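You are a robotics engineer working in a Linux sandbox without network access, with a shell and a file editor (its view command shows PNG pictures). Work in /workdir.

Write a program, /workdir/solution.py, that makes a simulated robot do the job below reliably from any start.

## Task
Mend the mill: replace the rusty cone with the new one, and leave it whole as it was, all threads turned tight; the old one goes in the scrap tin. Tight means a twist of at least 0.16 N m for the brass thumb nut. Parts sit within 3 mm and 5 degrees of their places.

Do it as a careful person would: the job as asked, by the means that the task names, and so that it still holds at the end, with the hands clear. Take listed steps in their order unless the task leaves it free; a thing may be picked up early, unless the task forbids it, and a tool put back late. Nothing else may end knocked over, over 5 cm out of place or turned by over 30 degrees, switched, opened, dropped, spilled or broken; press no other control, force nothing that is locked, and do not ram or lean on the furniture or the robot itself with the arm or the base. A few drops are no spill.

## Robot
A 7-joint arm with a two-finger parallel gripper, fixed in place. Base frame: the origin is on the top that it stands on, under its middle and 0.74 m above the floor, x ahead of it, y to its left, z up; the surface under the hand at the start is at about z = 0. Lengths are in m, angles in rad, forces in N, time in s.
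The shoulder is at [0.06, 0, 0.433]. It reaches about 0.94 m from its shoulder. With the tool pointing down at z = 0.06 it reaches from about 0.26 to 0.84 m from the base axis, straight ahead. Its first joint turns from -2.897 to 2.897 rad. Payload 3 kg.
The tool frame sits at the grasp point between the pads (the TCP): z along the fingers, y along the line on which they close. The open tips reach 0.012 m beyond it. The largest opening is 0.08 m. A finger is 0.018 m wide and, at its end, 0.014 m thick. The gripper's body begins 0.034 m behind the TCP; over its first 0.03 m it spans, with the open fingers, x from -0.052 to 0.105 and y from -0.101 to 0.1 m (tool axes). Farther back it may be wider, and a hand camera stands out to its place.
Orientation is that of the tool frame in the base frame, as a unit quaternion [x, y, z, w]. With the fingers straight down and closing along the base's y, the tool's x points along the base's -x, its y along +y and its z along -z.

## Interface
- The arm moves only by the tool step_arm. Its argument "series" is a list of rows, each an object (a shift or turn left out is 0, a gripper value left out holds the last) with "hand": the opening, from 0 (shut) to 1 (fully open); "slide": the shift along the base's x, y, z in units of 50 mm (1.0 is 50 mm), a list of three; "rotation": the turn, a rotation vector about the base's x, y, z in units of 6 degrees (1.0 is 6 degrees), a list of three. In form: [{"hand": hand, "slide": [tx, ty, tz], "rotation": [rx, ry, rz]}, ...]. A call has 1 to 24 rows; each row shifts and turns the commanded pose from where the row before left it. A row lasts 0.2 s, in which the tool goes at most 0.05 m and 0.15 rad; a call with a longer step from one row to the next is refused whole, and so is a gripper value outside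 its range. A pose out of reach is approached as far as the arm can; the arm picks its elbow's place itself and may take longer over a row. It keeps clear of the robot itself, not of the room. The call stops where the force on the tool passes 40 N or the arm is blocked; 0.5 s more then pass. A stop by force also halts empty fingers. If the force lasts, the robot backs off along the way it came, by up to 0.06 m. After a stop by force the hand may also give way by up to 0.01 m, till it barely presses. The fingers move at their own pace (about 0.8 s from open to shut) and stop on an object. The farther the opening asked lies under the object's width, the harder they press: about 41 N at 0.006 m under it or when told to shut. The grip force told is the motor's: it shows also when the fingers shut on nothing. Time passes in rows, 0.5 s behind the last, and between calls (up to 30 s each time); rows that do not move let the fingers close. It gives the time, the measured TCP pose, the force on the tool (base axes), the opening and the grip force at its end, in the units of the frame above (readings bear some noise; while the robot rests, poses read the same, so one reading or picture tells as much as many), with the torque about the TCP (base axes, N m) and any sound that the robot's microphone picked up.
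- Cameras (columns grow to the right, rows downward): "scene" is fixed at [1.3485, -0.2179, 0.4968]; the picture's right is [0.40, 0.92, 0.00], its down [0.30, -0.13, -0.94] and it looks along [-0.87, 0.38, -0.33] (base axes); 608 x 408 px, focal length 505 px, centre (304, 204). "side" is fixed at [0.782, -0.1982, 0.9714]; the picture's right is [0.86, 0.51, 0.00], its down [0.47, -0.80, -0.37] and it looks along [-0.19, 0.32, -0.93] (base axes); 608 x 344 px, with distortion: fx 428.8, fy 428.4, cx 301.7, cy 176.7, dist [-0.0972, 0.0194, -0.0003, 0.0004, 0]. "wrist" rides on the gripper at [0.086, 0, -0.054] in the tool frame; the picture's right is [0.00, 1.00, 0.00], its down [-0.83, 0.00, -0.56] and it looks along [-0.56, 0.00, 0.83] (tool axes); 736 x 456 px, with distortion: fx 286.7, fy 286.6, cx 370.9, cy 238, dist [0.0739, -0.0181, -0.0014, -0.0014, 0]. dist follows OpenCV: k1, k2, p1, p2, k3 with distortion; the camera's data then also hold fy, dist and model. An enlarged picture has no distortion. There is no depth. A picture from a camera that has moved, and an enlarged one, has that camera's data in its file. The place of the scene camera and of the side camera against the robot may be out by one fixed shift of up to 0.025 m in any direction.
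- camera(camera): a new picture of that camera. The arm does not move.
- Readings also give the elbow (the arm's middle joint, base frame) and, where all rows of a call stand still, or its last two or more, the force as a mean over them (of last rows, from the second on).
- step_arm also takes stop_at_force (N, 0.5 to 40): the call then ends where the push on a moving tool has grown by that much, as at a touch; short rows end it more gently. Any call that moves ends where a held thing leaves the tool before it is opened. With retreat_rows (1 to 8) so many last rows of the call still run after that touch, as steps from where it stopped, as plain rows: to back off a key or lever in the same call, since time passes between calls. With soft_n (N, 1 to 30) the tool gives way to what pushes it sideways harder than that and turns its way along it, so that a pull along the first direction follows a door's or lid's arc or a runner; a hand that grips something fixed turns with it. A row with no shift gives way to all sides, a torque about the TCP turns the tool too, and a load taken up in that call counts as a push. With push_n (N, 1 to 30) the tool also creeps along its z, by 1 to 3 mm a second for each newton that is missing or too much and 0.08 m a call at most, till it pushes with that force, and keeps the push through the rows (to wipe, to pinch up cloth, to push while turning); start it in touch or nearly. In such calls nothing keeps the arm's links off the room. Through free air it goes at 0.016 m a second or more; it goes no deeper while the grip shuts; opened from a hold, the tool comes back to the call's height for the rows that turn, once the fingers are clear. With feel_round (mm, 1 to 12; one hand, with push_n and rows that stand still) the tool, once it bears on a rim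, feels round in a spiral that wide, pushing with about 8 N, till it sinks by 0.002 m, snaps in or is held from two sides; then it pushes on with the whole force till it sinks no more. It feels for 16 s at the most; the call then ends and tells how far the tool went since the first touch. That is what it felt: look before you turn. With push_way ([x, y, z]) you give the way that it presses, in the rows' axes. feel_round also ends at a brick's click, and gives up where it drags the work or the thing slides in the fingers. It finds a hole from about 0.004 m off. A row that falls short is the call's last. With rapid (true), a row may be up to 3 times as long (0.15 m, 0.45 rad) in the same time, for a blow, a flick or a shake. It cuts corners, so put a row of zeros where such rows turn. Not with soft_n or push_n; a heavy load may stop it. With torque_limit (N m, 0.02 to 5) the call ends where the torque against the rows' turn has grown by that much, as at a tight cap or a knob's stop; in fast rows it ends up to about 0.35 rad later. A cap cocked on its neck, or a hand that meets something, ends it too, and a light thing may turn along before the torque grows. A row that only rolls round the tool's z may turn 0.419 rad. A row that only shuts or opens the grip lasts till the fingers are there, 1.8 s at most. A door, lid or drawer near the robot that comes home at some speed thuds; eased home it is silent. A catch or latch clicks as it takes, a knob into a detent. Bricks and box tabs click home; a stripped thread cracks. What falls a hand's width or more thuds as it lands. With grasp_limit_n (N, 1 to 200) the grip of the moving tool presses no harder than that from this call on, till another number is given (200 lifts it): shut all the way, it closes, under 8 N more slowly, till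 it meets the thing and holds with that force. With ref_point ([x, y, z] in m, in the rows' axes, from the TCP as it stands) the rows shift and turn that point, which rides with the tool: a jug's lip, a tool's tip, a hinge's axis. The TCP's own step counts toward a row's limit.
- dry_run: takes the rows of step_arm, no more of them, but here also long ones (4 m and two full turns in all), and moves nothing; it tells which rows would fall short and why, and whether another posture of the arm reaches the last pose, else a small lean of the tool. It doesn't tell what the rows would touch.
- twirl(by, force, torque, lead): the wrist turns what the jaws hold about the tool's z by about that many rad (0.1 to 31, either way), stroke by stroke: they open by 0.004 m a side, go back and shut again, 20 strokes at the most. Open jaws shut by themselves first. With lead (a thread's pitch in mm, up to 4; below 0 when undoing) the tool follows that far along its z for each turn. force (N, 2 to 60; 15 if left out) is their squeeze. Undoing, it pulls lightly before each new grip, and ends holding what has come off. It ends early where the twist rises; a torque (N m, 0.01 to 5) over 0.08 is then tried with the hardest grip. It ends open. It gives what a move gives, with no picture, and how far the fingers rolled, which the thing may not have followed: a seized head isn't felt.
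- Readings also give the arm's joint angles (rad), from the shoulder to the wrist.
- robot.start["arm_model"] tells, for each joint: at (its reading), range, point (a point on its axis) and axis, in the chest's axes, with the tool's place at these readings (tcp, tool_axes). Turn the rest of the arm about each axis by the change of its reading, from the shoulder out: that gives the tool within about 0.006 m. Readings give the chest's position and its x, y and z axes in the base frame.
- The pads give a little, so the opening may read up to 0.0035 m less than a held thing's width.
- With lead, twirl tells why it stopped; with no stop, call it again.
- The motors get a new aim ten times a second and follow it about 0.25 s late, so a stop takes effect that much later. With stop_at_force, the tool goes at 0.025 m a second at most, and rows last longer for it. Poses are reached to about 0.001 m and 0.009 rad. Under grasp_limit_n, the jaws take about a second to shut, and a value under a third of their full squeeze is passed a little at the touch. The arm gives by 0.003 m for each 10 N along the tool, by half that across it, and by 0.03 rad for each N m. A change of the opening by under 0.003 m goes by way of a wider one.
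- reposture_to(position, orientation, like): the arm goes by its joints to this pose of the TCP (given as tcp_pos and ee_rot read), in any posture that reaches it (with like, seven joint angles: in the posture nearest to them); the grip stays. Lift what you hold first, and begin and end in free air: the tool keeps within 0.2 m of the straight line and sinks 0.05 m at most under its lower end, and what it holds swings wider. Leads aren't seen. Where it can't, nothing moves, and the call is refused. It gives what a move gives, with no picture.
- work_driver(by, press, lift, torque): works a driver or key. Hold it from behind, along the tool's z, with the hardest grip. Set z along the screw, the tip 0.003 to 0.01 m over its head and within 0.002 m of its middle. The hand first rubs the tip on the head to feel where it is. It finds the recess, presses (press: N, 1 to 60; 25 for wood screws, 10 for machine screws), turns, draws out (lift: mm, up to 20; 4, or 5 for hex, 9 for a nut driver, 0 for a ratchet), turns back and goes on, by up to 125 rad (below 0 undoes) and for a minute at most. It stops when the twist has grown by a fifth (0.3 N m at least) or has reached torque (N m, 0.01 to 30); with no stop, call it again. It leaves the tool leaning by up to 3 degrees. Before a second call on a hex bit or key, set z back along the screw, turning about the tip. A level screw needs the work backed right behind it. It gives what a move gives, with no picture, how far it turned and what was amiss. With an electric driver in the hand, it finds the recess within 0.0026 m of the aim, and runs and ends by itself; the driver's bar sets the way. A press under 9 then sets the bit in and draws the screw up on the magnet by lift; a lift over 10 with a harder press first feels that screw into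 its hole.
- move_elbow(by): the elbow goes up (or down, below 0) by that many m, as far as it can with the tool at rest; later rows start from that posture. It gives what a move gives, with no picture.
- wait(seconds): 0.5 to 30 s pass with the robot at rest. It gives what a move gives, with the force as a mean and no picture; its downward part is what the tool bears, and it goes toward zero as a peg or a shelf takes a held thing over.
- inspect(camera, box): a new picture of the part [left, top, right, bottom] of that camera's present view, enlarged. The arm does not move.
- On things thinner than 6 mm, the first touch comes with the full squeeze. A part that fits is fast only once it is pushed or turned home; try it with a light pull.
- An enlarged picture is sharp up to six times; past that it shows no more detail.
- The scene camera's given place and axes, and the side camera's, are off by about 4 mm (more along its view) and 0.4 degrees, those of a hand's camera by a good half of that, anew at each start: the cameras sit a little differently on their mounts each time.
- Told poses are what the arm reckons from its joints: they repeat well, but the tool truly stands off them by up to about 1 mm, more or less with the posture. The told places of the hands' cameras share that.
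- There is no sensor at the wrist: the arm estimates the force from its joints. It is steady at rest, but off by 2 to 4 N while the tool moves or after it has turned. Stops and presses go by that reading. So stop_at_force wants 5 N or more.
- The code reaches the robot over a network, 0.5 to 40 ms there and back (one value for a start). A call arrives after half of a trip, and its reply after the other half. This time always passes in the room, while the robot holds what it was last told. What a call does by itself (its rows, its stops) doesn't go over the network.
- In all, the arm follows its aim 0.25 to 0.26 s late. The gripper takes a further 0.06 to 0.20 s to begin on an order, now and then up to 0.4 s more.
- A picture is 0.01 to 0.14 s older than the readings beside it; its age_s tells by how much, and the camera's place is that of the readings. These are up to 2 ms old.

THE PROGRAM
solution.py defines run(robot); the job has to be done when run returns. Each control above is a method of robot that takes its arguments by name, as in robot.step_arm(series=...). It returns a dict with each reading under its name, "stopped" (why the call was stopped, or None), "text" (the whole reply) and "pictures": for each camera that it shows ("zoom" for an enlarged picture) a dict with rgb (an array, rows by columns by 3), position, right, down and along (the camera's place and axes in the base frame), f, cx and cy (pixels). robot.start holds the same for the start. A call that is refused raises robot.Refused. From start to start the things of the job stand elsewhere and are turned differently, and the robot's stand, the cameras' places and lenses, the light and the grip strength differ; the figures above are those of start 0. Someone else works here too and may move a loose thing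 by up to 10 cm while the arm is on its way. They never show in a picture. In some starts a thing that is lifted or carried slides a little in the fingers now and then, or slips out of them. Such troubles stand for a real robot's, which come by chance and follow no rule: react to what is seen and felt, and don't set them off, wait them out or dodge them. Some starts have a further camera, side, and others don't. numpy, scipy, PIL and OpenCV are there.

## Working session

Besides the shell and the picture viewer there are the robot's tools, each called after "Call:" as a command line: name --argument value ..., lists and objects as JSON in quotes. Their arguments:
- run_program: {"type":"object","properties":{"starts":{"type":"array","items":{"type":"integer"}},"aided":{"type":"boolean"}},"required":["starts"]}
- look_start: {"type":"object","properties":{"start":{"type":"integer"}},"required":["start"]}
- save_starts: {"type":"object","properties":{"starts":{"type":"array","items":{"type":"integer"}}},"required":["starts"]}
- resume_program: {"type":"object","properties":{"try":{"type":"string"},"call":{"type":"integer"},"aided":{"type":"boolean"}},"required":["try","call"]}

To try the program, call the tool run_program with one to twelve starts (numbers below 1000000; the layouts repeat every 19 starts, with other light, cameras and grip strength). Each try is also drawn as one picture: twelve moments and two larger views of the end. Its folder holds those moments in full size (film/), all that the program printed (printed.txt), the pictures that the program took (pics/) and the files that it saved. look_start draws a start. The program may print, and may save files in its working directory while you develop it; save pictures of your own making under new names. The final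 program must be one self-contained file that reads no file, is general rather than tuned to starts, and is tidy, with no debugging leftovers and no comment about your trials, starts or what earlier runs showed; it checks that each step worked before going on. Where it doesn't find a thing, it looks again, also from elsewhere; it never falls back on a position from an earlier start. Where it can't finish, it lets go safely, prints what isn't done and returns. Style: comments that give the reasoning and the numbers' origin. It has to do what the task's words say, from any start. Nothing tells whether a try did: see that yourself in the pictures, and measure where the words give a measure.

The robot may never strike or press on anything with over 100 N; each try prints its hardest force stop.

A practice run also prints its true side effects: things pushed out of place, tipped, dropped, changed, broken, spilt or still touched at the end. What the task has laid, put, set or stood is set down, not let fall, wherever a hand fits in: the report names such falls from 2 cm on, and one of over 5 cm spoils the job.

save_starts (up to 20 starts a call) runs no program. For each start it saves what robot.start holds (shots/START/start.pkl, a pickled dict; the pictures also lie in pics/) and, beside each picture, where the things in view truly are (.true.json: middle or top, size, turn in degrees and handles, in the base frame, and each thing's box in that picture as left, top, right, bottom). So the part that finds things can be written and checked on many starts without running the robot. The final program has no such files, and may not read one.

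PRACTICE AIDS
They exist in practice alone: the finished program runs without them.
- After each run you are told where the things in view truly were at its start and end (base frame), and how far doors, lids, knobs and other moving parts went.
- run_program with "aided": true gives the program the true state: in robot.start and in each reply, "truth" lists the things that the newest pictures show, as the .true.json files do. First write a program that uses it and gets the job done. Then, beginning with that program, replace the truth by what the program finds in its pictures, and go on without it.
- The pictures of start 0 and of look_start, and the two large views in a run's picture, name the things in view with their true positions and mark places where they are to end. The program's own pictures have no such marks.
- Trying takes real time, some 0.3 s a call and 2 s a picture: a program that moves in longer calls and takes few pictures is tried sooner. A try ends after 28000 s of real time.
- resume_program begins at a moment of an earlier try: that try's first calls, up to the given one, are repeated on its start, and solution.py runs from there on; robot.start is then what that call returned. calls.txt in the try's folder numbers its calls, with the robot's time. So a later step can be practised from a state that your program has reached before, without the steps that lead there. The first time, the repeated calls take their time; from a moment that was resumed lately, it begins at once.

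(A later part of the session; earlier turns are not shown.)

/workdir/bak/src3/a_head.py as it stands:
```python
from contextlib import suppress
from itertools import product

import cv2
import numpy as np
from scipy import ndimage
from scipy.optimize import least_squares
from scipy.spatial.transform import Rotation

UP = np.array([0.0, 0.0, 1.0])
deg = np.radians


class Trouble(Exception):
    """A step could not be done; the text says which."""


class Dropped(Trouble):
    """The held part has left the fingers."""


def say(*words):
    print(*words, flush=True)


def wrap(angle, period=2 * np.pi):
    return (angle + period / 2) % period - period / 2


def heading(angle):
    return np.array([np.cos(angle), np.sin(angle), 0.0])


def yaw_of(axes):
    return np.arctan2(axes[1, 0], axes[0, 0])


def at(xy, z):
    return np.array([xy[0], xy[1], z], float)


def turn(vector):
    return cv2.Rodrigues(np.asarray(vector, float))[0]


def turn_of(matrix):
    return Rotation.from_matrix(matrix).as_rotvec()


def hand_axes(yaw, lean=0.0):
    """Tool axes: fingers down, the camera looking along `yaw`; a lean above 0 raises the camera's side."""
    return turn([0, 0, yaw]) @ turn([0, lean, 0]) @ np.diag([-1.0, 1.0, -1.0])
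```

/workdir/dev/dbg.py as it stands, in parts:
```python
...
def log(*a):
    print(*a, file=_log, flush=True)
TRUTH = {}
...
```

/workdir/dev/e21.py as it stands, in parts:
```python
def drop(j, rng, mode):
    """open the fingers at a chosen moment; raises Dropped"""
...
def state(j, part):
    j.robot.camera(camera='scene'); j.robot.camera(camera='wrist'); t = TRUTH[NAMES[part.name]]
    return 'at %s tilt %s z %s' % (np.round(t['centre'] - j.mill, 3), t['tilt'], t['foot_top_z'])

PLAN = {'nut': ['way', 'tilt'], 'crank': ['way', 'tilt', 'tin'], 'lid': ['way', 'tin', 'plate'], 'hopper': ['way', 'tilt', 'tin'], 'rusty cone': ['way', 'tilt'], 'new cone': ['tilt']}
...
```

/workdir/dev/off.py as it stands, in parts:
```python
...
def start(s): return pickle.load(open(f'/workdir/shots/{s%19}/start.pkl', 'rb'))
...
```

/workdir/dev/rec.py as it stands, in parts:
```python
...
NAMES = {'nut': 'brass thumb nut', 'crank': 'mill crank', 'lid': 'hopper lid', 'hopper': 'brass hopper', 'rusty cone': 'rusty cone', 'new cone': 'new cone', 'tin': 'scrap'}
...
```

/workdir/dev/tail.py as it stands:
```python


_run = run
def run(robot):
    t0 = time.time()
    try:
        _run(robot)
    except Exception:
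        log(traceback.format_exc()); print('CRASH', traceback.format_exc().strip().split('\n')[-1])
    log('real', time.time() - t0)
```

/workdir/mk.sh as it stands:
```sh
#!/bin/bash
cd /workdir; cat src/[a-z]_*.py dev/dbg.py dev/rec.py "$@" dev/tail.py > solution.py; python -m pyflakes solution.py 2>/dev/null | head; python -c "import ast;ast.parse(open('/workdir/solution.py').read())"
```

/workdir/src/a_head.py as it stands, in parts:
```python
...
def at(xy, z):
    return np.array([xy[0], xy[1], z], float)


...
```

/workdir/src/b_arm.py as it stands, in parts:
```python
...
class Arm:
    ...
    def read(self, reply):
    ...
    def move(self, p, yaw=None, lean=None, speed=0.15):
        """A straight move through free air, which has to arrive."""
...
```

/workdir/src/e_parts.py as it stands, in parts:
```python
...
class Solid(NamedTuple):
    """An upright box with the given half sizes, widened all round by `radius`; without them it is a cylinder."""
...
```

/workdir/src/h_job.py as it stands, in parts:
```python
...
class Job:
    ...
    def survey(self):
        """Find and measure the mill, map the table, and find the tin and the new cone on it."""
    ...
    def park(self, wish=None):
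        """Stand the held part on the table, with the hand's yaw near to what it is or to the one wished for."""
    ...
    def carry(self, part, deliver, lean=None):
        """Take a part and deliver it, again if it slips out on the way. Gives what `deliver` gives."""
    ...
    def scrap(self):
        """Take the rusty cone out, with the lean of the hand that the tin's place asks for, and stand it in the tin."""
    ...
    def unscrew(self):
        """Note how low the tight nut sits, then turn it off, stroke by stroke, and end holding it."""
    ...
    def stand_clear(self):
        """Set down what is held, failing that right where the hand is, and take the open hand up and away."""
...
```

```bash
cd /workdir && python - <<'E'
s=open('dev/e21.py').read()
i=s.index("PLAN = ")
s=s[:i]+'''PLAN = {'nut': ['way', 'tilt'], 'crank': ['way', 'tilt'], 'lid': ['plate', 'plate', 'tin', 'way'], 'hopper': ['way'], 'rusty cone': ['tilt', 'way'], 'new cone': ['tilt']}
class Gone(Trouble): pass
def _run0(robot):
    global say
    say = lambda *a: log('SAY', *a)
    j = Job(robot); a = j.arm; rng = np.random.default_rng(int(float(np.asarray(robot.start['pictures']['wrist']['rgb']).sum() % 99973)))
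    j.survey(); j.unscrew()
    for part in j.parts[:6]:
        for mode in PLAN[part.name]:
            todo = [mode]; t0 = a.reply['clock']
            def deliver():
                if todo:
                    try: drop(j, rng, todo.pop())
                    except Blocked:
                        log('DROPTEST', part.name, mode, 'skipped')
                    except Dropped:
                        log('DROPTEST', part.name, mode, 'fell', state(j, part))
                        if TRUTH[NAMES[part.name]]['centre'][2] < -0.1: raise Gone()
                        raise
                return j.park()
            try:
                j.carry(part, deliver); a.move(at(a.aim, 0.2), speed=0.1)
                log('DROPTEST', part.name, mode, 'OK  ', state(j, part), 'took %.0f' % (a.reply['clock'] - t0))
            except Trouble as e:
                a.robot = robot; log('DROPTEST', part.name, mode, 'FAIL', repr(e)[:50], state(j, part)); j.stand_clear(); part.foot = None
                t = TRUTH[NAMES[part.name]]
                if t['centre'][2] > 0.07 or part is j.rusty: return
                if t['centre'][2] > -0.1: part.foot, part.solids = at(t['centre'], 0), [Solid(0, 0, 0.015 if part is j.nut else 0.048, t['foot_top_z'][1])]
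                break
        if part is j.rusty and part.foot is not None:
            try: j.scrap()
            except Trouble as e: log('DROPTEST scrap FAIL', repr(e)); return
'''
open('dev/e21.py','w').write(s)
E
./mk.sh dev/e21.py
```

```text
(no output)
```

Call:
run_program --starts '[19,20,21,22,23,25,26,27,28,31,33,36]' --aided true

```text
start 19: the program ran to its end; ended at 1691 s after 892 calls; force stops 0; side effects: pm crank on the floor; picture: runs/042_start19/film.png
truly, at the start (base frame, m): new cone middle [0.715, 0.081, 0.045], turned -3.0 degrees; brass hopper middle [0.55, 0.12, 0.117], turned 0.0 degrees; hopper lid middle [0.55, 0.12, 0.146], turned 0.0 degrees; mill crank middle [0.585, 0.12, 0.176], turned 0.0 degrees; brass thumb nut middle [0.55, 0.12, 0.182], turned 0.0 degrees; scrap top [0.792, 0.193, 0.004], turned 0.0 degrees
truly, at the end (base frame, m): new cone middle [0.794, -0.05, 0.013], turned -160.0 degrees; brass hopper middle [0.625, -0.044, 0.024], turned 7.0 degrees; hopper lid middle [0.535, 0.039, 0.044], turned 2.0 degrees; mill crank middle [0.717, -1.011, -0.726], turned 20.0 degrees; brass thumb nut middle [0.49, -0.03, 0.008], turned -26.0 degrees; rusty cone middle [0.768, 0.186, 0.049], turned -22.0 degrees; scrap top [0.792, 0.193, 0.004], turned 0.0 degrees; poppy mill leaflet middle [0.635, 0.398, 0.133], turned 0.0 degrees

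start 20: the program ran to its end; ended at 2395 s after 1247 calls; force stops 0; side effects: pm cone old was dropped, not set down; picture: runs/042_start20/film.png
truly, at the start (base frame, m): new cone middle [0.686, 0.104, 0.045], turned 143.0 degrees; brass hopper middle [0.5, 0.12, 0.117], turned 0.0 degrees; hopper lid middle [0.5, 0.12, 0.146], turned 0.0 degrees; mill crank middle [0.535, 0.12, 0.176], turned 0.0 degrees; brass thumb nut middle [0.5, 0.12, 0.182], turned 0.0 degrees; scrap top [0.748, 0.241, 0.004], turned 4.0 degrees; poppy mill leaflet middle [0.383, 0.38, 0.133], turned 8.0 degrees
truly, at the end (base frame, m): new cone middle [0.686, 0.104, 0.045], turned 143.0 degrees; brass hopper middle [0.335, 0.059, 0.024], turned -25.0 degrees; hopper lid middle [0.456, -0.045, 0.012], turned -72.0 degrees; mill crank middle [0.657, -0.048, 0.019], turned -104.0 degrees; brass thumb nut middle [0.545, -0.045, 0.008], turned -121.0 degrees; rusty cone middle [0.626, 0.07, 0.014], turned 129.0 degrees; scrap top [0.754, 0.244, 0.004], turned 6.0 degrees

start 21: the program ran to its end; ended at 2054 s after 1090 calls; force stops 0; side effects: pm crank on the floor; pm cone old was dropped, not set down; pm crank was dropped, not set down; pm lid was dropped, not set down; pm nut was dropped, not set down; picture: runs/042_start21/film.png
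truly, at the start (base frame, m): new cone middle [0.648, 0.04, 0.045], turned 80.0 degrees; brass hopper middle [0.5, 0.12, 0.117], turned 0.0 degrees; hopper lid middle [0.5, 0.12, 0.146], turned 0.0 degrees; mill crank middle [0.535, 0.12, 0.176], turned 0.0 degrees; brass thumb nut middle [0.5, 0.12, 0.182], turned 0.0 degrees; scrap top [0.711, 0.179, 0.004], turned 83.0 degrees
truly, at the end (base frame, m): new cone middle [0.618, 0.014, 0.045], turned 70.0 degrees; hopper lid middle [0.545, -0.045, 0.012], turned 136.0 degrees; mill crank middle [1.093, -0.416, -0.721], turned 144.0 degrees; brass thumb nut middle [0.492, 0.034, 0.015], turned 0.0 degrees; rusty cone middle [0.71, 0.176, 0.049], turned 170.0 degrees; scrap top [0.711, 0.178, 0.004], turned 83.0 degrees; scrap tin middle [0.711, 0.178, 0.015], turned 83.0 degrees

start 22: the program ran to its end; ended at 1277 s after 654 calls; force stops 1, the hardest at 49 N; side effects: none; picture: runs/042_start22/film.png
truly, at the start (base frame, m): new cone middle [0.415, 0.364, 0.045], turned -175.0 degrees; brass hopper middle [0.304, 0.403, 0.117], turned 45.0 degrees; hopper lid middle [0.304, 0.403, 0.146], turned 45.0 degrees; mill crank middle [0.329, 0.428, 0.176], turned 45.0 degrees; brass thumb nut middle [0.304, 0.403, 0.182], turned 45.0 degrees; scrap top [0.607, 0.516, 0.004], turned 21.0 degrees; poppy mill leaflet middle [0.055, 0.497, 0.133], turned 47.0 degrees
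truly, at the end (base frame, m): new cone middle [0.415, 0.364, 0.045], turned -175.0 degrees; brass hopper middle [0.31, 0.403, 0.131], turned -47.0 degrees; hopper lid middle [0.368, 0.321, 0.018], turned 20.0 degrees; mill crank middle [0.448, 0.572, 0.019], turned 73.0 degrees; brass thumb nut middle [0.394, 0.267, 0.008], turned 9.0 degrees; rusty cone middle [0.304, 0.403, 0.128], turned 46.0 degrees; scrap top [0.607, 0.516, 0.004], turned 21.0 degrees; scrap tin middle [0.607, 0.516, 0.015], turned 21.0 degrees

start 23: the program ran to its end; ended at 1502 s after 801 calls; force stops 2, the hardest at 40 N; side effects: none; picture: runs/042_start23/film.png
truly, at the start (base frame, m): new cone middle [0.759, 0.1, 0.045], turned -29.0 degrees; brass hopper middle [0.55, 0.12, 0.117], turned 0.0 degrees; hopper lid middle [0.55, 0.12, 0.146], turned 0.0 degrees; mill crank middle [0.585, 0.12, 0.176], turned 0.0 degrees; brass thumb nut middle [0.55, 0.12, 0.182], turned 0.0 degrees; scrap top [0.804, -0.015, 0.004], turned -9.0 degrees
truly, at the end (base frame, m): new cone middle [0.759, 0.1, 0.045], turned -29.0 degrees; brass hopper middle [0.385, 0.06, 0.024], turned 0.0 degrees; hopper lid middle [0.401, 0.179, 0.012], turned -160.0 degrees; mill crank middle [0.629, -0.075, 0.019], turned 2.0 degrees; brass thumb nut middle [0.489, -0.045, 0.008], turned -31.0 degrees; rusty cone middle [0.55, 0.119, 0.128], turned -5.0 degrees; scrap top [0.804, -0.015, 0.004], turned -9.0 degrees; poppy mill leaflet middle [0.525, 0.379, 0.133], turned -13.0 degrees

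start 25: the program ran to its end; ended at 193 s after 129 calls; force stops 2, the hardest at 40 N; side effects: none; picture: runs/042_start25/film.png
truly, at the start (base frame, m): new cone middle [-0.01, -0.521, 0.045], turned -85.0 degrees; brass hopper middle [0.12, -0.35, 0.117], turned -90.0 degrees; hopper lid middle [0.12, -0.35, 0.146], turned -90.0 degrees; mill crank middle [0.12, -0.385, 0.176], turned -90.0 degrees; brass thumb nut middle [0.12, -0.35, 0.182], turned -90.0 degrees; scrap top [0.168, -0.705, 0.004], turned -59.0 degrees; poppy mill leaflet middle [0.466, -0.438, 0.133], turned -92.0 degrees
truly, at the end (base frame, m): new cone middle [-0.01, -0.521, 0.045], turned -85.0 degrees; brass hopper middle [0.12, -0.35, 0.117], turned -90.0 degrees; hopper lid middle [0.12, -0.35, 0.146], turned -90.0 degrees; mill crank middle [0.12, -0.385, 0.176], turned -90.0 degrees; brass thumb nut middle [0.12, -0.35, 0.19], turned 147.0 degrees; rusty cone middle [0.12, -0.35, 0.128], turned -90.0 degrees; scrap top [0.168, -0.705, 0.004], turned -59.0 degrees; poppy mill leaflet middle [0.466, -0.438, 0.133], turned -92.0 degrees

start 26: the program ran to its end; ended at 1527 s after 766 calls; force stops 8, the hardest at 58 N; side effects: none; picture: runs/042_start26/film.png
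truly, at the start (base frame, m): new cone middle [0.155, 0.497, 0.045], turned -72.0 degrees; brass hopper middle [0.233, 0.403, 0.117], turned 45.0 degrees; hopper lid middle [0.233, 0.403, 0.146], turned 45.0 degrees; mill crank middle [0.258, 0.428, 0.176], turned 45.0 degrees; brass thumb nut middle [0.233, 0.403, 0.182], turned 45.0 degrees; scrap top [0.367, 0.623, 0.004], turned 176.0 degrees; poppy mill leaflet middle [0.064, 0.68, 0.133], turned 48.0 degrees
truly, at the end (base frame, m): new cone middle [0.155, 0.497, 0.045], turned -72.0 degrees; brass hopper middle [0.233, 0.403, 0.117], turned 45.0 degrees; hopper lid middle [0.233, 0.403, 0.146], turned 45.0 degrees; mill crank middle [0.378, 0.587, 0.012], turned -69.0 degrees; brass thumb nut middle [0.369, 0.328, 0.008], turned -80.0 degrees; rusty cone middle [0.234, 0.403, 0.128], turned 54.0 degrees; scrap top [0.367, 0.623, 0.004], turned 176.0 degrees

start 27: the program ran to its end; ended at 2481 s after 1245 calls; force stops 0; side effects: pm lid on the floor; pm cone was dropped, not set down; pm cone old was dropped, not set down; pm lid was dropped, not set down; pm hopper was dropped, not set down; pm crank was dropped, not set down; picture: runs/042_start27/film.png
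truly, at the start (base frame, m): new cone middle [0.606, -0.322, 0.045], turned 109.0 degrees; brass hopper middle [0.403, -0.233, 0.117], turned -45.0 degrees; hopper lid middle [0.403, -0.233, 0.146], turned -45.0 degrees; mill crank middle [0.428, -0.258, 0.176], turned -45.0 degrees; brass thumb nut middle [0.403, -0.233, 0.182], turned -45.0 degrees; scrap top [0.616, -0.498, 0.004], turned -23.0 degrees
truly, at the end (base frame, m): new cone middle [0.463, -0.353, 0.045], turned -29.0 degrees; brass hopper middle [0.222, -0.264, 0.024], turned 19.0 degrees; hopper lid middle [0.703, -1.268, -0.728], turned 100.0 degrees; mill crank middle [0.597, -0.522, 0.017], turned -31.0 degrees; brass thumb nut middle [0.298, -0.368, 0.008], turned -161.0 degrees; rusty cone middle [0.615, -0.497, 0.049], turned 89.0 degrees; scrap top [0.616, -0.498, 0.004], turned -23.0 degrees; scrap tin middle [0.616, -0.498, 0.015], turned -23.0 degrees; poppy mill leaflet middle [0.594, -0.103, 0.133], turned -43.0 degrees

start 28: the program ran to its end; ended at 385 s after 234 calls; force stops 0; side effects: none; picture: runs/042_start28/film.png
truly, at the start (base frame, m): new cone middle [0.689, 0.082, 0.045], turned 46.0 degrees; brass hopper middle [0.55, 0.12, 0.117], turned 0.0 degrees; hopper lid middle [0.55, 0.12, 0.146], turned 0.0 degrees; mill crank middle [0.585, 0.12, 0.176], turned 0.0 degrees; brass thumb nut middle [0.55, 0.12, 0.182], turned 0.0 degrees; scrap top [0.835, 0.056, 0.004], turned -71.0 degrees; poppy mill leaflet middle [0.55, 0.369, 0.133], turned -14.0 degrees
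truly, at the end (base frame, m): new cone middle [0.689, 0.082, 0.045], turned 46.0 degrees; brass hopper middle [0.55, 0.12, 0.117], turned 0.0 degrees; hopper lid middle [0.55, 0.12, 0.146], turned 0.0 degrees; mill crank middle [0.585, 0.12, 0.176], turned 0.0 degrees; brass thumb nut middle [0.52, 0.15, 0.151], turned 96.0 degrees; rusty cone middle [0.55, 0.12, 0.128], turned 0.0 degrees; scrap top [0.835, 0.056, 0.004], turned -71.0 degrees; scrap tin middle [0.835, 0.056, 0.015], turned -71.0 degrees; poppy mill leaflet middle [0.55, 0.369, 0.133], turned -14.0 degrees

start 31: the program ran to its end; ended at 2115 s after 1090 calls; force stops 0; side effects: pm cone old on the floor; pm cone old was dropped, not set down; pm lid was dropped, not set down; pm nut was dropped, not set down; pm crank was dropped, not set down; picture: runs/042_start31/film.png
truly, at the start (base frame, m): new cone middle [0.498, 0.441, 0.045], turned -77.0 degrees; brass hopper middle [0.445, 0.262, 0.117], turned 45.0 degrees; hopper lid middle [0.445, 0.262, 0.146], turned 45.0 degrees; mill crank middle [0.47, 0.287, 0.176], turned 45.0 degrees; brass thumb nut middle [0.445, 0.262, 0.182], turned 45.0 degrees; scrap top [0.651, 0.377, 0.004], turned 155.0 degrees; poppy mill leaflet middle [0.288, 0.483, 0.133], turned 52.0 degrees
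truly, at the end (base frame, m): new cone middle [0.498, 0.441, 0.045], turned -77.0 degrees; hopper lid middle [0.444, 0.021, 0.012], turned -74.0 degrees; mill crank middle [0.609, 0.105, 0.014], turned 13.0 degrees; brass thumb nut middle [0.49, 0.112, 0.008], turned 133.0 degrees; rusty cone middle [0.749, 0.45, -0.727], turned 115.0 degrees; scrap top [0.651, 0.388, 0.004], turned 155.0 degrees; scrap tin middle [0.651, 0.388, 0.015], turned 155.0 degrees

start 33: the program ran to its end; ended at 2283 s after 1232 calls; force stops 2, the hardest at 40 N; side effects: pm lid was dropped, not set down; pm nut was dropped, not set down; pm hopper was dropped, not set down; picture: runs/042_start33/film.png
truly, at the start (base frame, m): new cone middle [0.386, 0.532, 0.045], turned 54.0 degrees; brass hopper middle [0.304, 0.403, 0.117], turned 45.0 degrees; hopper lid middle [0.304, 0.403, 0.146], turned 45.0 degrees; mill crank middle [0.329, 0.428, 0.176], turned 45.0 degrees; brass thumb nut middle [0.304, 0.403, 0.182], turned 45.0 degrees; scrap top [0.502, 0.625, 0.004], turned -63.0 degrees; poppy mill leaflet middle [0.094, 0.626, 0.133], turned 49.0 degrees
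truly, at the end (base frame, m): new cone middle [0.386, 0.532, 0.045], turned 54.0 degrees; brass hopper middle [0.229, 0.238, 0.024], turned 45.0 degrees; hopper lid middle [0.514, 0.448, 0.012], turned -24.0 degrees; mill crank middle [0.446, 0.279, 0.019], turned 50.0 degrees; brass thumb nut middle [0.426, 0.398, 0.008], turned 158.0 degrees; rusty cone middle [0.328, 0.18, 0.014], turned 108.0 degrees; scrap top [0.501, 0.627, 0.004], turned -63.0 degrees; scrap tin middle [0.501, 0.627, 0.015], turned -63.0 degrees

start 36: the program ran to its end; ended at 1501 s after 756 calls; force stops 1, the hardest at 45 N; side effects: none; picture: runs/042_start36/film.png
truly, at the start (base frame, m): new cone middle [0.495, 0.493, 0.045], turned -76.0 degrees; brass hopper middle [0.339, 0.438, 0.117], turned 45.0 degrees; hopper lid middle [0.339, 0.438, 0.146], turned 45.0 degrees; mill crank middle [0.364, 0.463, 0.176], turned 45.0 degrees; brass thumb nut middle [0.339, 0.438, 0.182], turned 45.0 degrees; scrap top [0.521, 0.719, 0.004], turned 49.0 degrees; poppy mill leaflet middle [0.149, 0.593, 0.133], turned 44.0 degrees
truly, at the end (base frame, m): new cone middle [0.495, 0.493, 0.045], turned -76.0 degrees; brass hopper middle [0.337, 0.436, 0.131], turned 18.0 degrees; hopper lid middle [0.46, 0.324, 0.019], turned -23.0 degrees; mill crank middle [0.503, 0.352, 0.019], turned -61.0 degrees; brass thumb nut middle [0.439, 0.316, 0.009], turned 20.0 degrees; rusty cone middle [0.34, 0.439, 0.128], turned 42.0 degrees; scrap top [0.521, 0.719, 0.004], turned 49.0 degrees
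```

```bash
cd /workdir; cat > /tmp/dt.py <<'E'
import sys,glob,re
for r in sorted(glob.glob('/workdir/runs/%s_start*'%sys.argv[1]),key=lambda r:int(r.split('start')[-1])):
    L=open(r+'/log.txt').read().split('\n'); out=[]; acts=''; cur=None
    for l in L:
        l=re.sub(' +',' ',l)
        m=re.match(r'DROPTEST (.*) (\w+) fell at \[ ?(\S+) (\S+) (\S+?) ?\] tilt (\d+)',l)
        if m: cur='%s/%s t%s d%.2f z%.2f'%(m[1][:3],m[2],m[6],(float(m[3])**2+float(m[4])**2)**.5,float(m[5])); acts=''; tilt=int(m[6]); continue
        if l.startswith(' askew'): acts+='a'
        if l.startswith('set_down'): acts+='D' if 'True' in l else 'd'
        if l.startswith(' shove'): acts+='>'
        if l.startswith('width'): acts+='w'
        if l.startswith('DROPTEST') and ' OK ' in l:
            if cur and (tilt or len(acts)>2): out.append('ok %s %s'%(cur,acts))
            cur=None
        elif l.startswith('DROPTEST') and 'FAIL' in l:
            if 'Gone' not in l: out.append('\n     FAIL %s %s %s\n'%(cur or l[9:22],acts,l.split('FAIL')[1][:42]))
            cur=None
        elif 'Error' in l: out.append(l[:100])
    print('==',r.split('start')[-1],'; '.join(out))
E
python /tmp/dt.py 042
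```

```text
== 19 ok cra/way t3 d0.04 z0.18 D; 
     FAIL lid/plate t71 d0.08 z0.04 w  Trouble('the lid was not found in a pose 
; ok hop/way t10 d0.01 z0.12 aDD; ok rus/tilt t97 d0.14 z0.01 >>aDD; 
     FAIL new/tilt t97 d0.30 z0.01 w  Trouble('the new cone was not found in a 

== 20 ok nut/tilt t180 d0.10 z0.01 aDaDaDaDaDD; ok cra/way t90 d0.19 z0.01 aDD; ok cra/tilt t90 d0.21 z0.01 aDD; ok lid/plate t180 d0.15 z0.01 waDD; ok lid/plate t4 d0.11 z0.01 waDD; ok hop/way t10 d0.01 z0.12 aDD; 
     FAIL rus/tilt t96 d0.14 z0.01 w  Trouble('the rusty cone was not found in 

== 21 
     FAIL nut/way t90 d0.09 z0.01 w  Trouble('the nut was not found in a pose 
; ok cra/way t17 d0.04 z0.18 D; ok lid/plate t180 d0.18 z0.01 wawawaDD; ok lid/plate t29 d0.10 z0.03 waDD; ok lid/tin t28 d0.27 z0.03 aDD; 
     FAIL hop/way t66 d0.36 z0.04 w  Trouble('the hopper was not found in a po
; ok rus/tilt t97 d0.14 z0.01 aDD
== 22 ok cra/way t7 d0.04 z0.18 D; ok cra/tilt t90 d0.28 z0.01 aDD; 
     FAIL lid/plate t10 d0.10 z0.02 w  Trouble('the lid was not found in a pose 
; 
     FAIL hop/way t56 d0.01 z0.17   Trouble('the hopper was not found in a po

== 23 ok cra/way t18 d0.04 z0.18 D; ok lid/plate t180 d0.23 z0.01 aDaDD; ok lid/plate t180 d0.22 z0.01 awaDD; ok lid/tin t27 d0.19 z0.03 >aDD; 
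     FAIL rusty cone ti Dddd  Trouble('there is no room to set down the

== 25 
     FAIL nut/way t0 d0.00 z0.19   Blocked('the arm met something on its way

== 26 ok nut/way t90 d0.13 z0.01 >aDaDD; ok nut/tilt t180 d0.21 z0.01 aDaDaDaDD; 
     FAIL cra/way t164 d0.23 z0.01 waww  Trouble('the crank was not found in a pos
; 
     FAIL lid plate FAI waww  Blocked('the arm met something on its way

== 27 ok nut/tilt t180 d0.15 z0.01 >aDaDaDD; 
     FAIL cra/way t135 d0.35 z0.02 w  Trouble('the crank was not found in a pos
; ok lid/plate t10 d0.11 z0.02 aDD; 
     FAIL lid/plate t180 d0.22 z0.01 aDw  Trouble('the lid was not found in a pose 
; ok hop/way t17 d0.15 z0.03 aDD; ok rus/tilt t96 d0.23 z0.01 >aDD; ok new/tilt t97 d0.23 z0.01 >waDD
== 28 
     FAIL nut/way t180 d0.04 z0.15 w  Trouble('the nut was not found in a pose 

== 31 ok nut/way t0 d0.14 z0.01 aDD; ok nut/tilt t0 d0.16 z0.01 aDD; ok cra/way t0 d0.14 z0.02 aDD; 
     FAIL cra/tilt t90 d0.18 z0.01 w  Trouble('the crank was not found in a pos
; ok lid/plate t4 d0.12 z0.01 waDD; ok lid/plate t11 d0.11 z0.02 waDD; ok lid/tin t29 d0.27 z0.03 aDD; 
     FAIL hop/way t180 d0.44 z0.02 w  Trouble('the hopper was not found in a po

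== 33 ok nut/way t0 d0.10 z0.01 aDD; 
     FAIL nut/tilt t90 d0.10 z0.01 w  Trouble('the nut was not found in a pose 
; ok cra/way t16 d0.04 z0.18 D; ok lid/plate t180 d0.13 z0.01 waDaDD; ok lid/plate t22 d0.12 z0.03 waDD; ok lid/tin t31 d0.31 z0.03 aDD; 
     FAIL rus/tilt t87 d0.10 z0.02 >aDaaaaaw  Trouble('the rusty cone was not found in 

== 36 ok nut/tilt t90 d0.16 z0.01 aDaDD; ok cra/way t23 d0.04 z0.18 D; 
     FAIL cra/tilt t90 d0.23 z0.01 aD  Blocked('the arm cannot reach [0.523 0.33
; ok lid/plate t4 d0.12 z0.01 aDD; 
     FAIL lid/plate t12 d0.17 z0.02 >w  Trouble('the lid was not found in a pose 
; 
     FAIL hop/way t56 d0.01 z0.17   Trouble('the hopper was not found in a po
```

```bash
cd /workdir && wc -l src/*.py && cat mk.sh && cat /tmp/case.sh /tmp/lg.sh && ls runs 2>/dev/null | tail -5; ls
```

```text
   57 src/a_head.py
  186 src/b_arm.py
   65 src/c_picture.py
  235 src/d_fit.py
  176 src/e_parts.py
  109 src/f_eyes.py
  105 src/g_table.py
  734 src/h_job.py
 1667 total
#!/bin/bash
cd /workdir; cat src/[a-z]_*.py dev/dbg.py dev/rec.py "$@" dev/tail.py > solution.py; python -m pyflakes solution.py 2>/dev/null | head; python -c "import ast;ast.parse(open('/workdir/solution.py').read())"
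#!/bin/bash
# run start 'pattern' nlines
n=$(grep -n "$3" runs/$1_start$2/log.txt | head -1 | cut -d: -f1); sed -n "$n,$((n+$4))p" runs/$1_start$2/log.txt | sed 's/np.float64//g; s/  */ /g' | grep -v 'best yaw\|locate.* 0.03 ' | cut -c1-${5:-170}
#!/bin/bash
cat runs/$1_start*/log.txt | sed 's/np.float64//g; s/  */ /g' | grep -v "best yaw\|locate\|parking_place\|${2:-zzzz}" | cut -c1-${3:-170}
042_start27
042_start28
042_start31
042_start33
042_start36
bak
dev
m.png
m_scene0.png
m_scene1.png
m_wrist0.png
m_wrist1.png
meas.py
mk.sh
mont.py
ortho.py
pics
runs
shots
show_truth.py
solution.py
src
start0
```

```bash
cd /workdir && cat src/a_head.py src/b_arm.py
```

```text
from contextlib import suppress
from itertools import product
from typing import NamedTuple

import cv2
import numpy as np
from scipy import ndimage
from scipy.optimize import least_squares
from scipy.spatial.transform import Rotation

UP = np.array([0.0, 0.0, 1.0])
deg = np.radians


class Trouble(Exception):
    """A step could not be done; the text says which."""


class Blocked(Trouble):
    """A move did not arrive."""


class Dropped(Trouble):
    """The held part has left the fingers."""


def say(*words):
    print(*words, flush=True)


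def wrap(angle, period=2 * np.pi):
    return (angle + period / 2) % period - period / 2


def heading(angle):
    return np.array([np.cos(angle), np.sin(angle), 0.0])


def yaw_of(axes):
    return np.arctan2(axes[1, 0], axes[0, 0])


def at(xy, z):
    return np.array([xy[0], xy[1], z], float)


def turn(vector):
    return cv2.Rodrigues(np.asarray(vector, float))[0]


def turn_of(matrix):
    return Rotation.from_matrix(matrix).as_rotvec()


def hand_axes(yaw, lean=0.0):
    """Tool axes: fingers down, the camera looking along `yaw`; a lean above 0 raises the camera's side."""
    return turn([0, 0, yaw]) @ turn([0, lean, 0]) @ np.diag([-1.0, 1.0, -1.0])


# ---------------------------------------------------------------------------------------------
# The arm
# ---------------------------------------------------------------------------------------------

class Kinematics:
    """The arm's own model, used to judge reach and to keep the elbow up."""

    def __init__(self, start):
        model = start["arm_model"]
        origin, axes = np.array(start["chest position"]), np.array(start["chest axes"]).T
        self.zero = np.array(model["at"])
        self.low, self.high = np.array(model["range"]).T
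        self.points = origin + np.array(model["point"]) @ axes.T
        self.axes = np.array(model["axis"]) @ axes.T
        self.axes /= np.linalg.norm(self.axes, axis=1)[:, None]
        self.tcp = origin + axes @ model["tcp"]
        self.tool = axes @ np.array(model["tool_axes"]).T
        self.shoulder = self.points[0]

    def bearing(self, p):
        return np.arctan2(p[1] - self.shoulder[1], p[0] - self.shoulder[0])

    def forward(self, q):
        """TCP, tool axes, and each joint's point and axis at the joint angles q."""
        R, t, points, axes = np.eye(3), np.zeros(3), [], []
        for point, axis, angle in zip(self.points, self.axes, q - self.zero):
            points.append(R @ point + t)
            axes.append(R @ axis)
            step = turn(axis * angle)
            t = t + R @ (point - step @ point)
            R = R @ step
        return R @ self.tcp + t, R @ self.tool, np.array(points), np.array(axes)

    def posture(self, p, yaw, lean=0.0):
        """Elbow-up joint angles for a pose, or None. `yaw` counts whole turns: the last joint follows it."""
        goal, bearing = hand_axes(yaw, lean), self.bearing(p)
        roll = bearing - yaw
        q = np.array([bearing, 0.3, 0.0, 2.1, -lean * np.sin(roll), 0.7 + 0.7 * lean * np.cos(roll), roll])
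        stiff = np.array([1.0, 1.0, 0.15, 1.0, 0.7, 1.0, 1.0])      # the third joint swings the elbow out
        for _ in range(40):
            tcp, axes, points, joints = self.forward(q)
            error = np.r_[p - tcp, 0.3 * cv2.Rodrigues(goal @ axes.T)[0].ravel()]
            if np.abs(error).max() < 3e-4:
                return q if self.margin(q) > 0.1 else None
            J = np.vstack([np.cross(joints, tcp - points).T, 0.3 * joints.T]) * stiff
            step = stiff * (J.T @ np.linalg.solve(J @ J.T + 2e-4 * np.eye(6), error))
            q = q + step * min(1.0, 0.4 / np.abs(step).max())
        return None

    def forearm(self, q):
        """Middles and radii of balls along the forearm, and round its housing, which stands out along the sixth axis."""
        _, _, points, axes = self.forward(q)
        housing = points[4] + 0.07 * axes[5] - np.outer([0, 0.1], axes[4])
        return np.vstack([np.linspace(points[4], points[3], 5), housing]), np.array([0.07] * 5 + [0.066, 0.05])

    def margin(self, q):
        """Least distance of a joint from its stop; an almost straight elbow (0.5 rad) counts as one."""
        return min((q - self.low).min(), (self.high - q).min(), q[3] - 0.5)


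class Arm:
    """Moves to absolute poses. The robot takes shifts of its commanded pose, so that is tracked here."""

    def __init__(self, robot):
        self.robot, self.kin = robot, Kinematics(robot.start)
        self.holding = None
        self.read(robot.start)
        self.sync()

    def read(self, reply):
        self.reply = reply
        self.p = np.array(reply["tcp_pos"])
        self.R = Rotation.from_quat(reply["ee_rot"]).as_matrix()
        self.q = np.array(reply["joint angles"])
        self.gap = reply["finger_gap"]
        self.force = np.array(reply.get("mean force", reply["ft_force"]))
        return reply

    def sync(self):
        """Take the measured pose for the commanded one, as the robot does after a stop."""
        self.aim, self.aim_R = self.p.copy(), self.R
        guess = self.q[0] + self.q[2] * np.cos(self.q[1]) - self.q[6]
        self.yaw = guess + wrap(np.arctan2(-self.R[0, 1], self.R[1, 1]) - guess)
        self.lean = np.arctan2(self.R[2, 0], -self.R[2, 2])

    def send(self, poses, **options):
        """Run through the poses (place, axes), a row each. True if the last one was reached."""
        rows = []
        for p, R in poses:
            rows.append({"slide": ((p - self.aim) / 0.05).tolist(),
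                         "rotation": (turn_of(R @ self.aim_R.T) / deg(6)).tolist()})
            self.aim, self.aim_R = p, R
        stopped = False
        for first in range(0, len(rows), 24):
            reply = self.read(self.robot.step_arm(series=rows[first:first + 24], **options))
            stopped = bool(reply["stopped"]) or "out of reach" in reply["text"]
            if stopped:
                break
        off = np.linalg.norm(self.p - self.aim) > 0.004 or np.linalg.norm(turn_of(self.R @ self.aim_R.T)) > 0.04
        if stopped or off:
            self.sync()
        self.check_hold()
        return not (stopped or off)

    def check_hold(self):
        # The thinnest thing held is the hopper's rim, which reads 4 mm.
        if self.holding and (self.gap < 0.002 or "left the tool" in (self.reply["stopped"] or "")):
            name, self.holding = self.holding, None
            raise Dropped(name)

    def line(self, p, yaw=None, lean=None, speed=0.15, eased=True, **options):
        """One straight move; eased moves start and end gently. True if it arrived."""
        p = np.array(p, float)
        start, end = np.r_[self.aim, self.yaw, self.lean], np.r_[p, self.yaw, self.lean]
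        end[3:] = [old if new is None else new for old, new in zip(end[3:], (yaw, lean))]
        way, askew = end - start, turn_of(self.aim_R @ hand_axes(*start[3:]).T)     # a stop can leave the hand askew
        # A row lasts 0.2 s and may turn 0.15 rad; an eased move peaks at pi / 2 of its mean pace.
        angle = np.linalg.norm(way[3:]) + np.linalg.norm(askew)
        rows = max(np.linalg.norm(way[:3]) / min(0.2 * speed, 0.03), angle / 0.085, 1)
        share = np.linspace(0, 1, int(np.ceil(rows)) + 1)[1:]
        if eased:
            share = (1 - np.cos(np.pi * share)) / 2
        steps = start + share[:, None] * way
        self.yaw, self.lean = end[3:]
        return self.send([(step[:3], turn((1 - s) * askew) @ hand_axes(*step[3:])) for s, step in zip(share, steps)], **options)

    def move(self, p, yaw=None, lean=None, speed=0.15):
        """A straight move through free air, which has to arrive."""
        yaw, lean = self.yaw if yaw is None else yaw, self.lean if lean is None else lean
        for _ in range(3):
            if self.line(p, yaw, lean, speed):
                return
            if any(words in (self.reply["stopped"] or "") for words in ("force", "on something")):
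                raise Blocked("the arm met something on its way")
            if self.p[2] > 0.24:
                self.raise_elbow(0.0)
        raise Blocked("the arm cannot reach %s" % np.round(p, 3))

    def raise_elbow(self, slack=0.5):
        """The elbow wanders as the hand turns and travels; bring it back up, the hand staying in place."""
        q = self.kin.posture(self.aim, self.yaw, self.lean)
        if q is None or np.abs(q - self.q).max() <= slack:
            return
        yaw, lean, aim = self.yaw, self.lean, self.aim
        try:
            self.read(self.robot.reposture_to(position=aim.tolist(), like=q.tolist(),
                                              orientation=Rotation.from_matrix(hand_axes(yaw, lean)).as_quat().tolist()))
        except self.robot.Refused:
            return
        self.sync()
        self.check_hold()
        self.line(aim, yaw, lean)

    def settle(self, p, tolerance=0.0005):
        """Friction leaves the TCP up to 1 mm off its aim; nudge it till it is near enough."""
        p = np.array(p, float)
        for _ in range(4):
            error = p - self.p
            if np.linalg.norm(error[:2]) < tolerance and abs(error[2]) < 0.0008:
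                break
            self.aim = p - 0.6 * error
            self.send([(p, self.aim_R)])

    def touch(self, z, force=5.0, speed=0.005):
        """Down to z or to a touch; True at a touch. At 5 mm/s the 0.25 s lag of a stop costs about 1 mm."""
        return not self.line(at(self.aim, z), speed=speed, eased=False, stop_at_force=force)

    def feel_round(self, push):
        """Press straight down with `push` N and let the robot feel for the hole within 4 mm."""
        self.read(self.robot.step_arm(series=[{}] * 3, push_n=push, push_way=[0, 0, -1], feel_round=4))
        self.sync()
        self.check_hold()

    def roll(self, angle, rise=0.0, pace=0.4, **options):
        """Turn the upright hand about its own axis, in rows of `pace` rad."""
        share = np.linspace(0, 1, int(np.ceil(abs(angle) / pace)) + 1)[1:]
        poses = [(self.aim + UP * rise * s, turn(UP * angle * s) @ self.aim_R) for s in share]
        self.yaw += angle
        return self.send(poses, **options)

    def fingers(self, gap, squeeze=200):
        self.holding = None
        self.read(self.robot.step_arm(series=[{"hand": float(np.clip(gap / 0.08, 0, 1))}], grasp_limit_n=squeeze))
        return self.gap
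```

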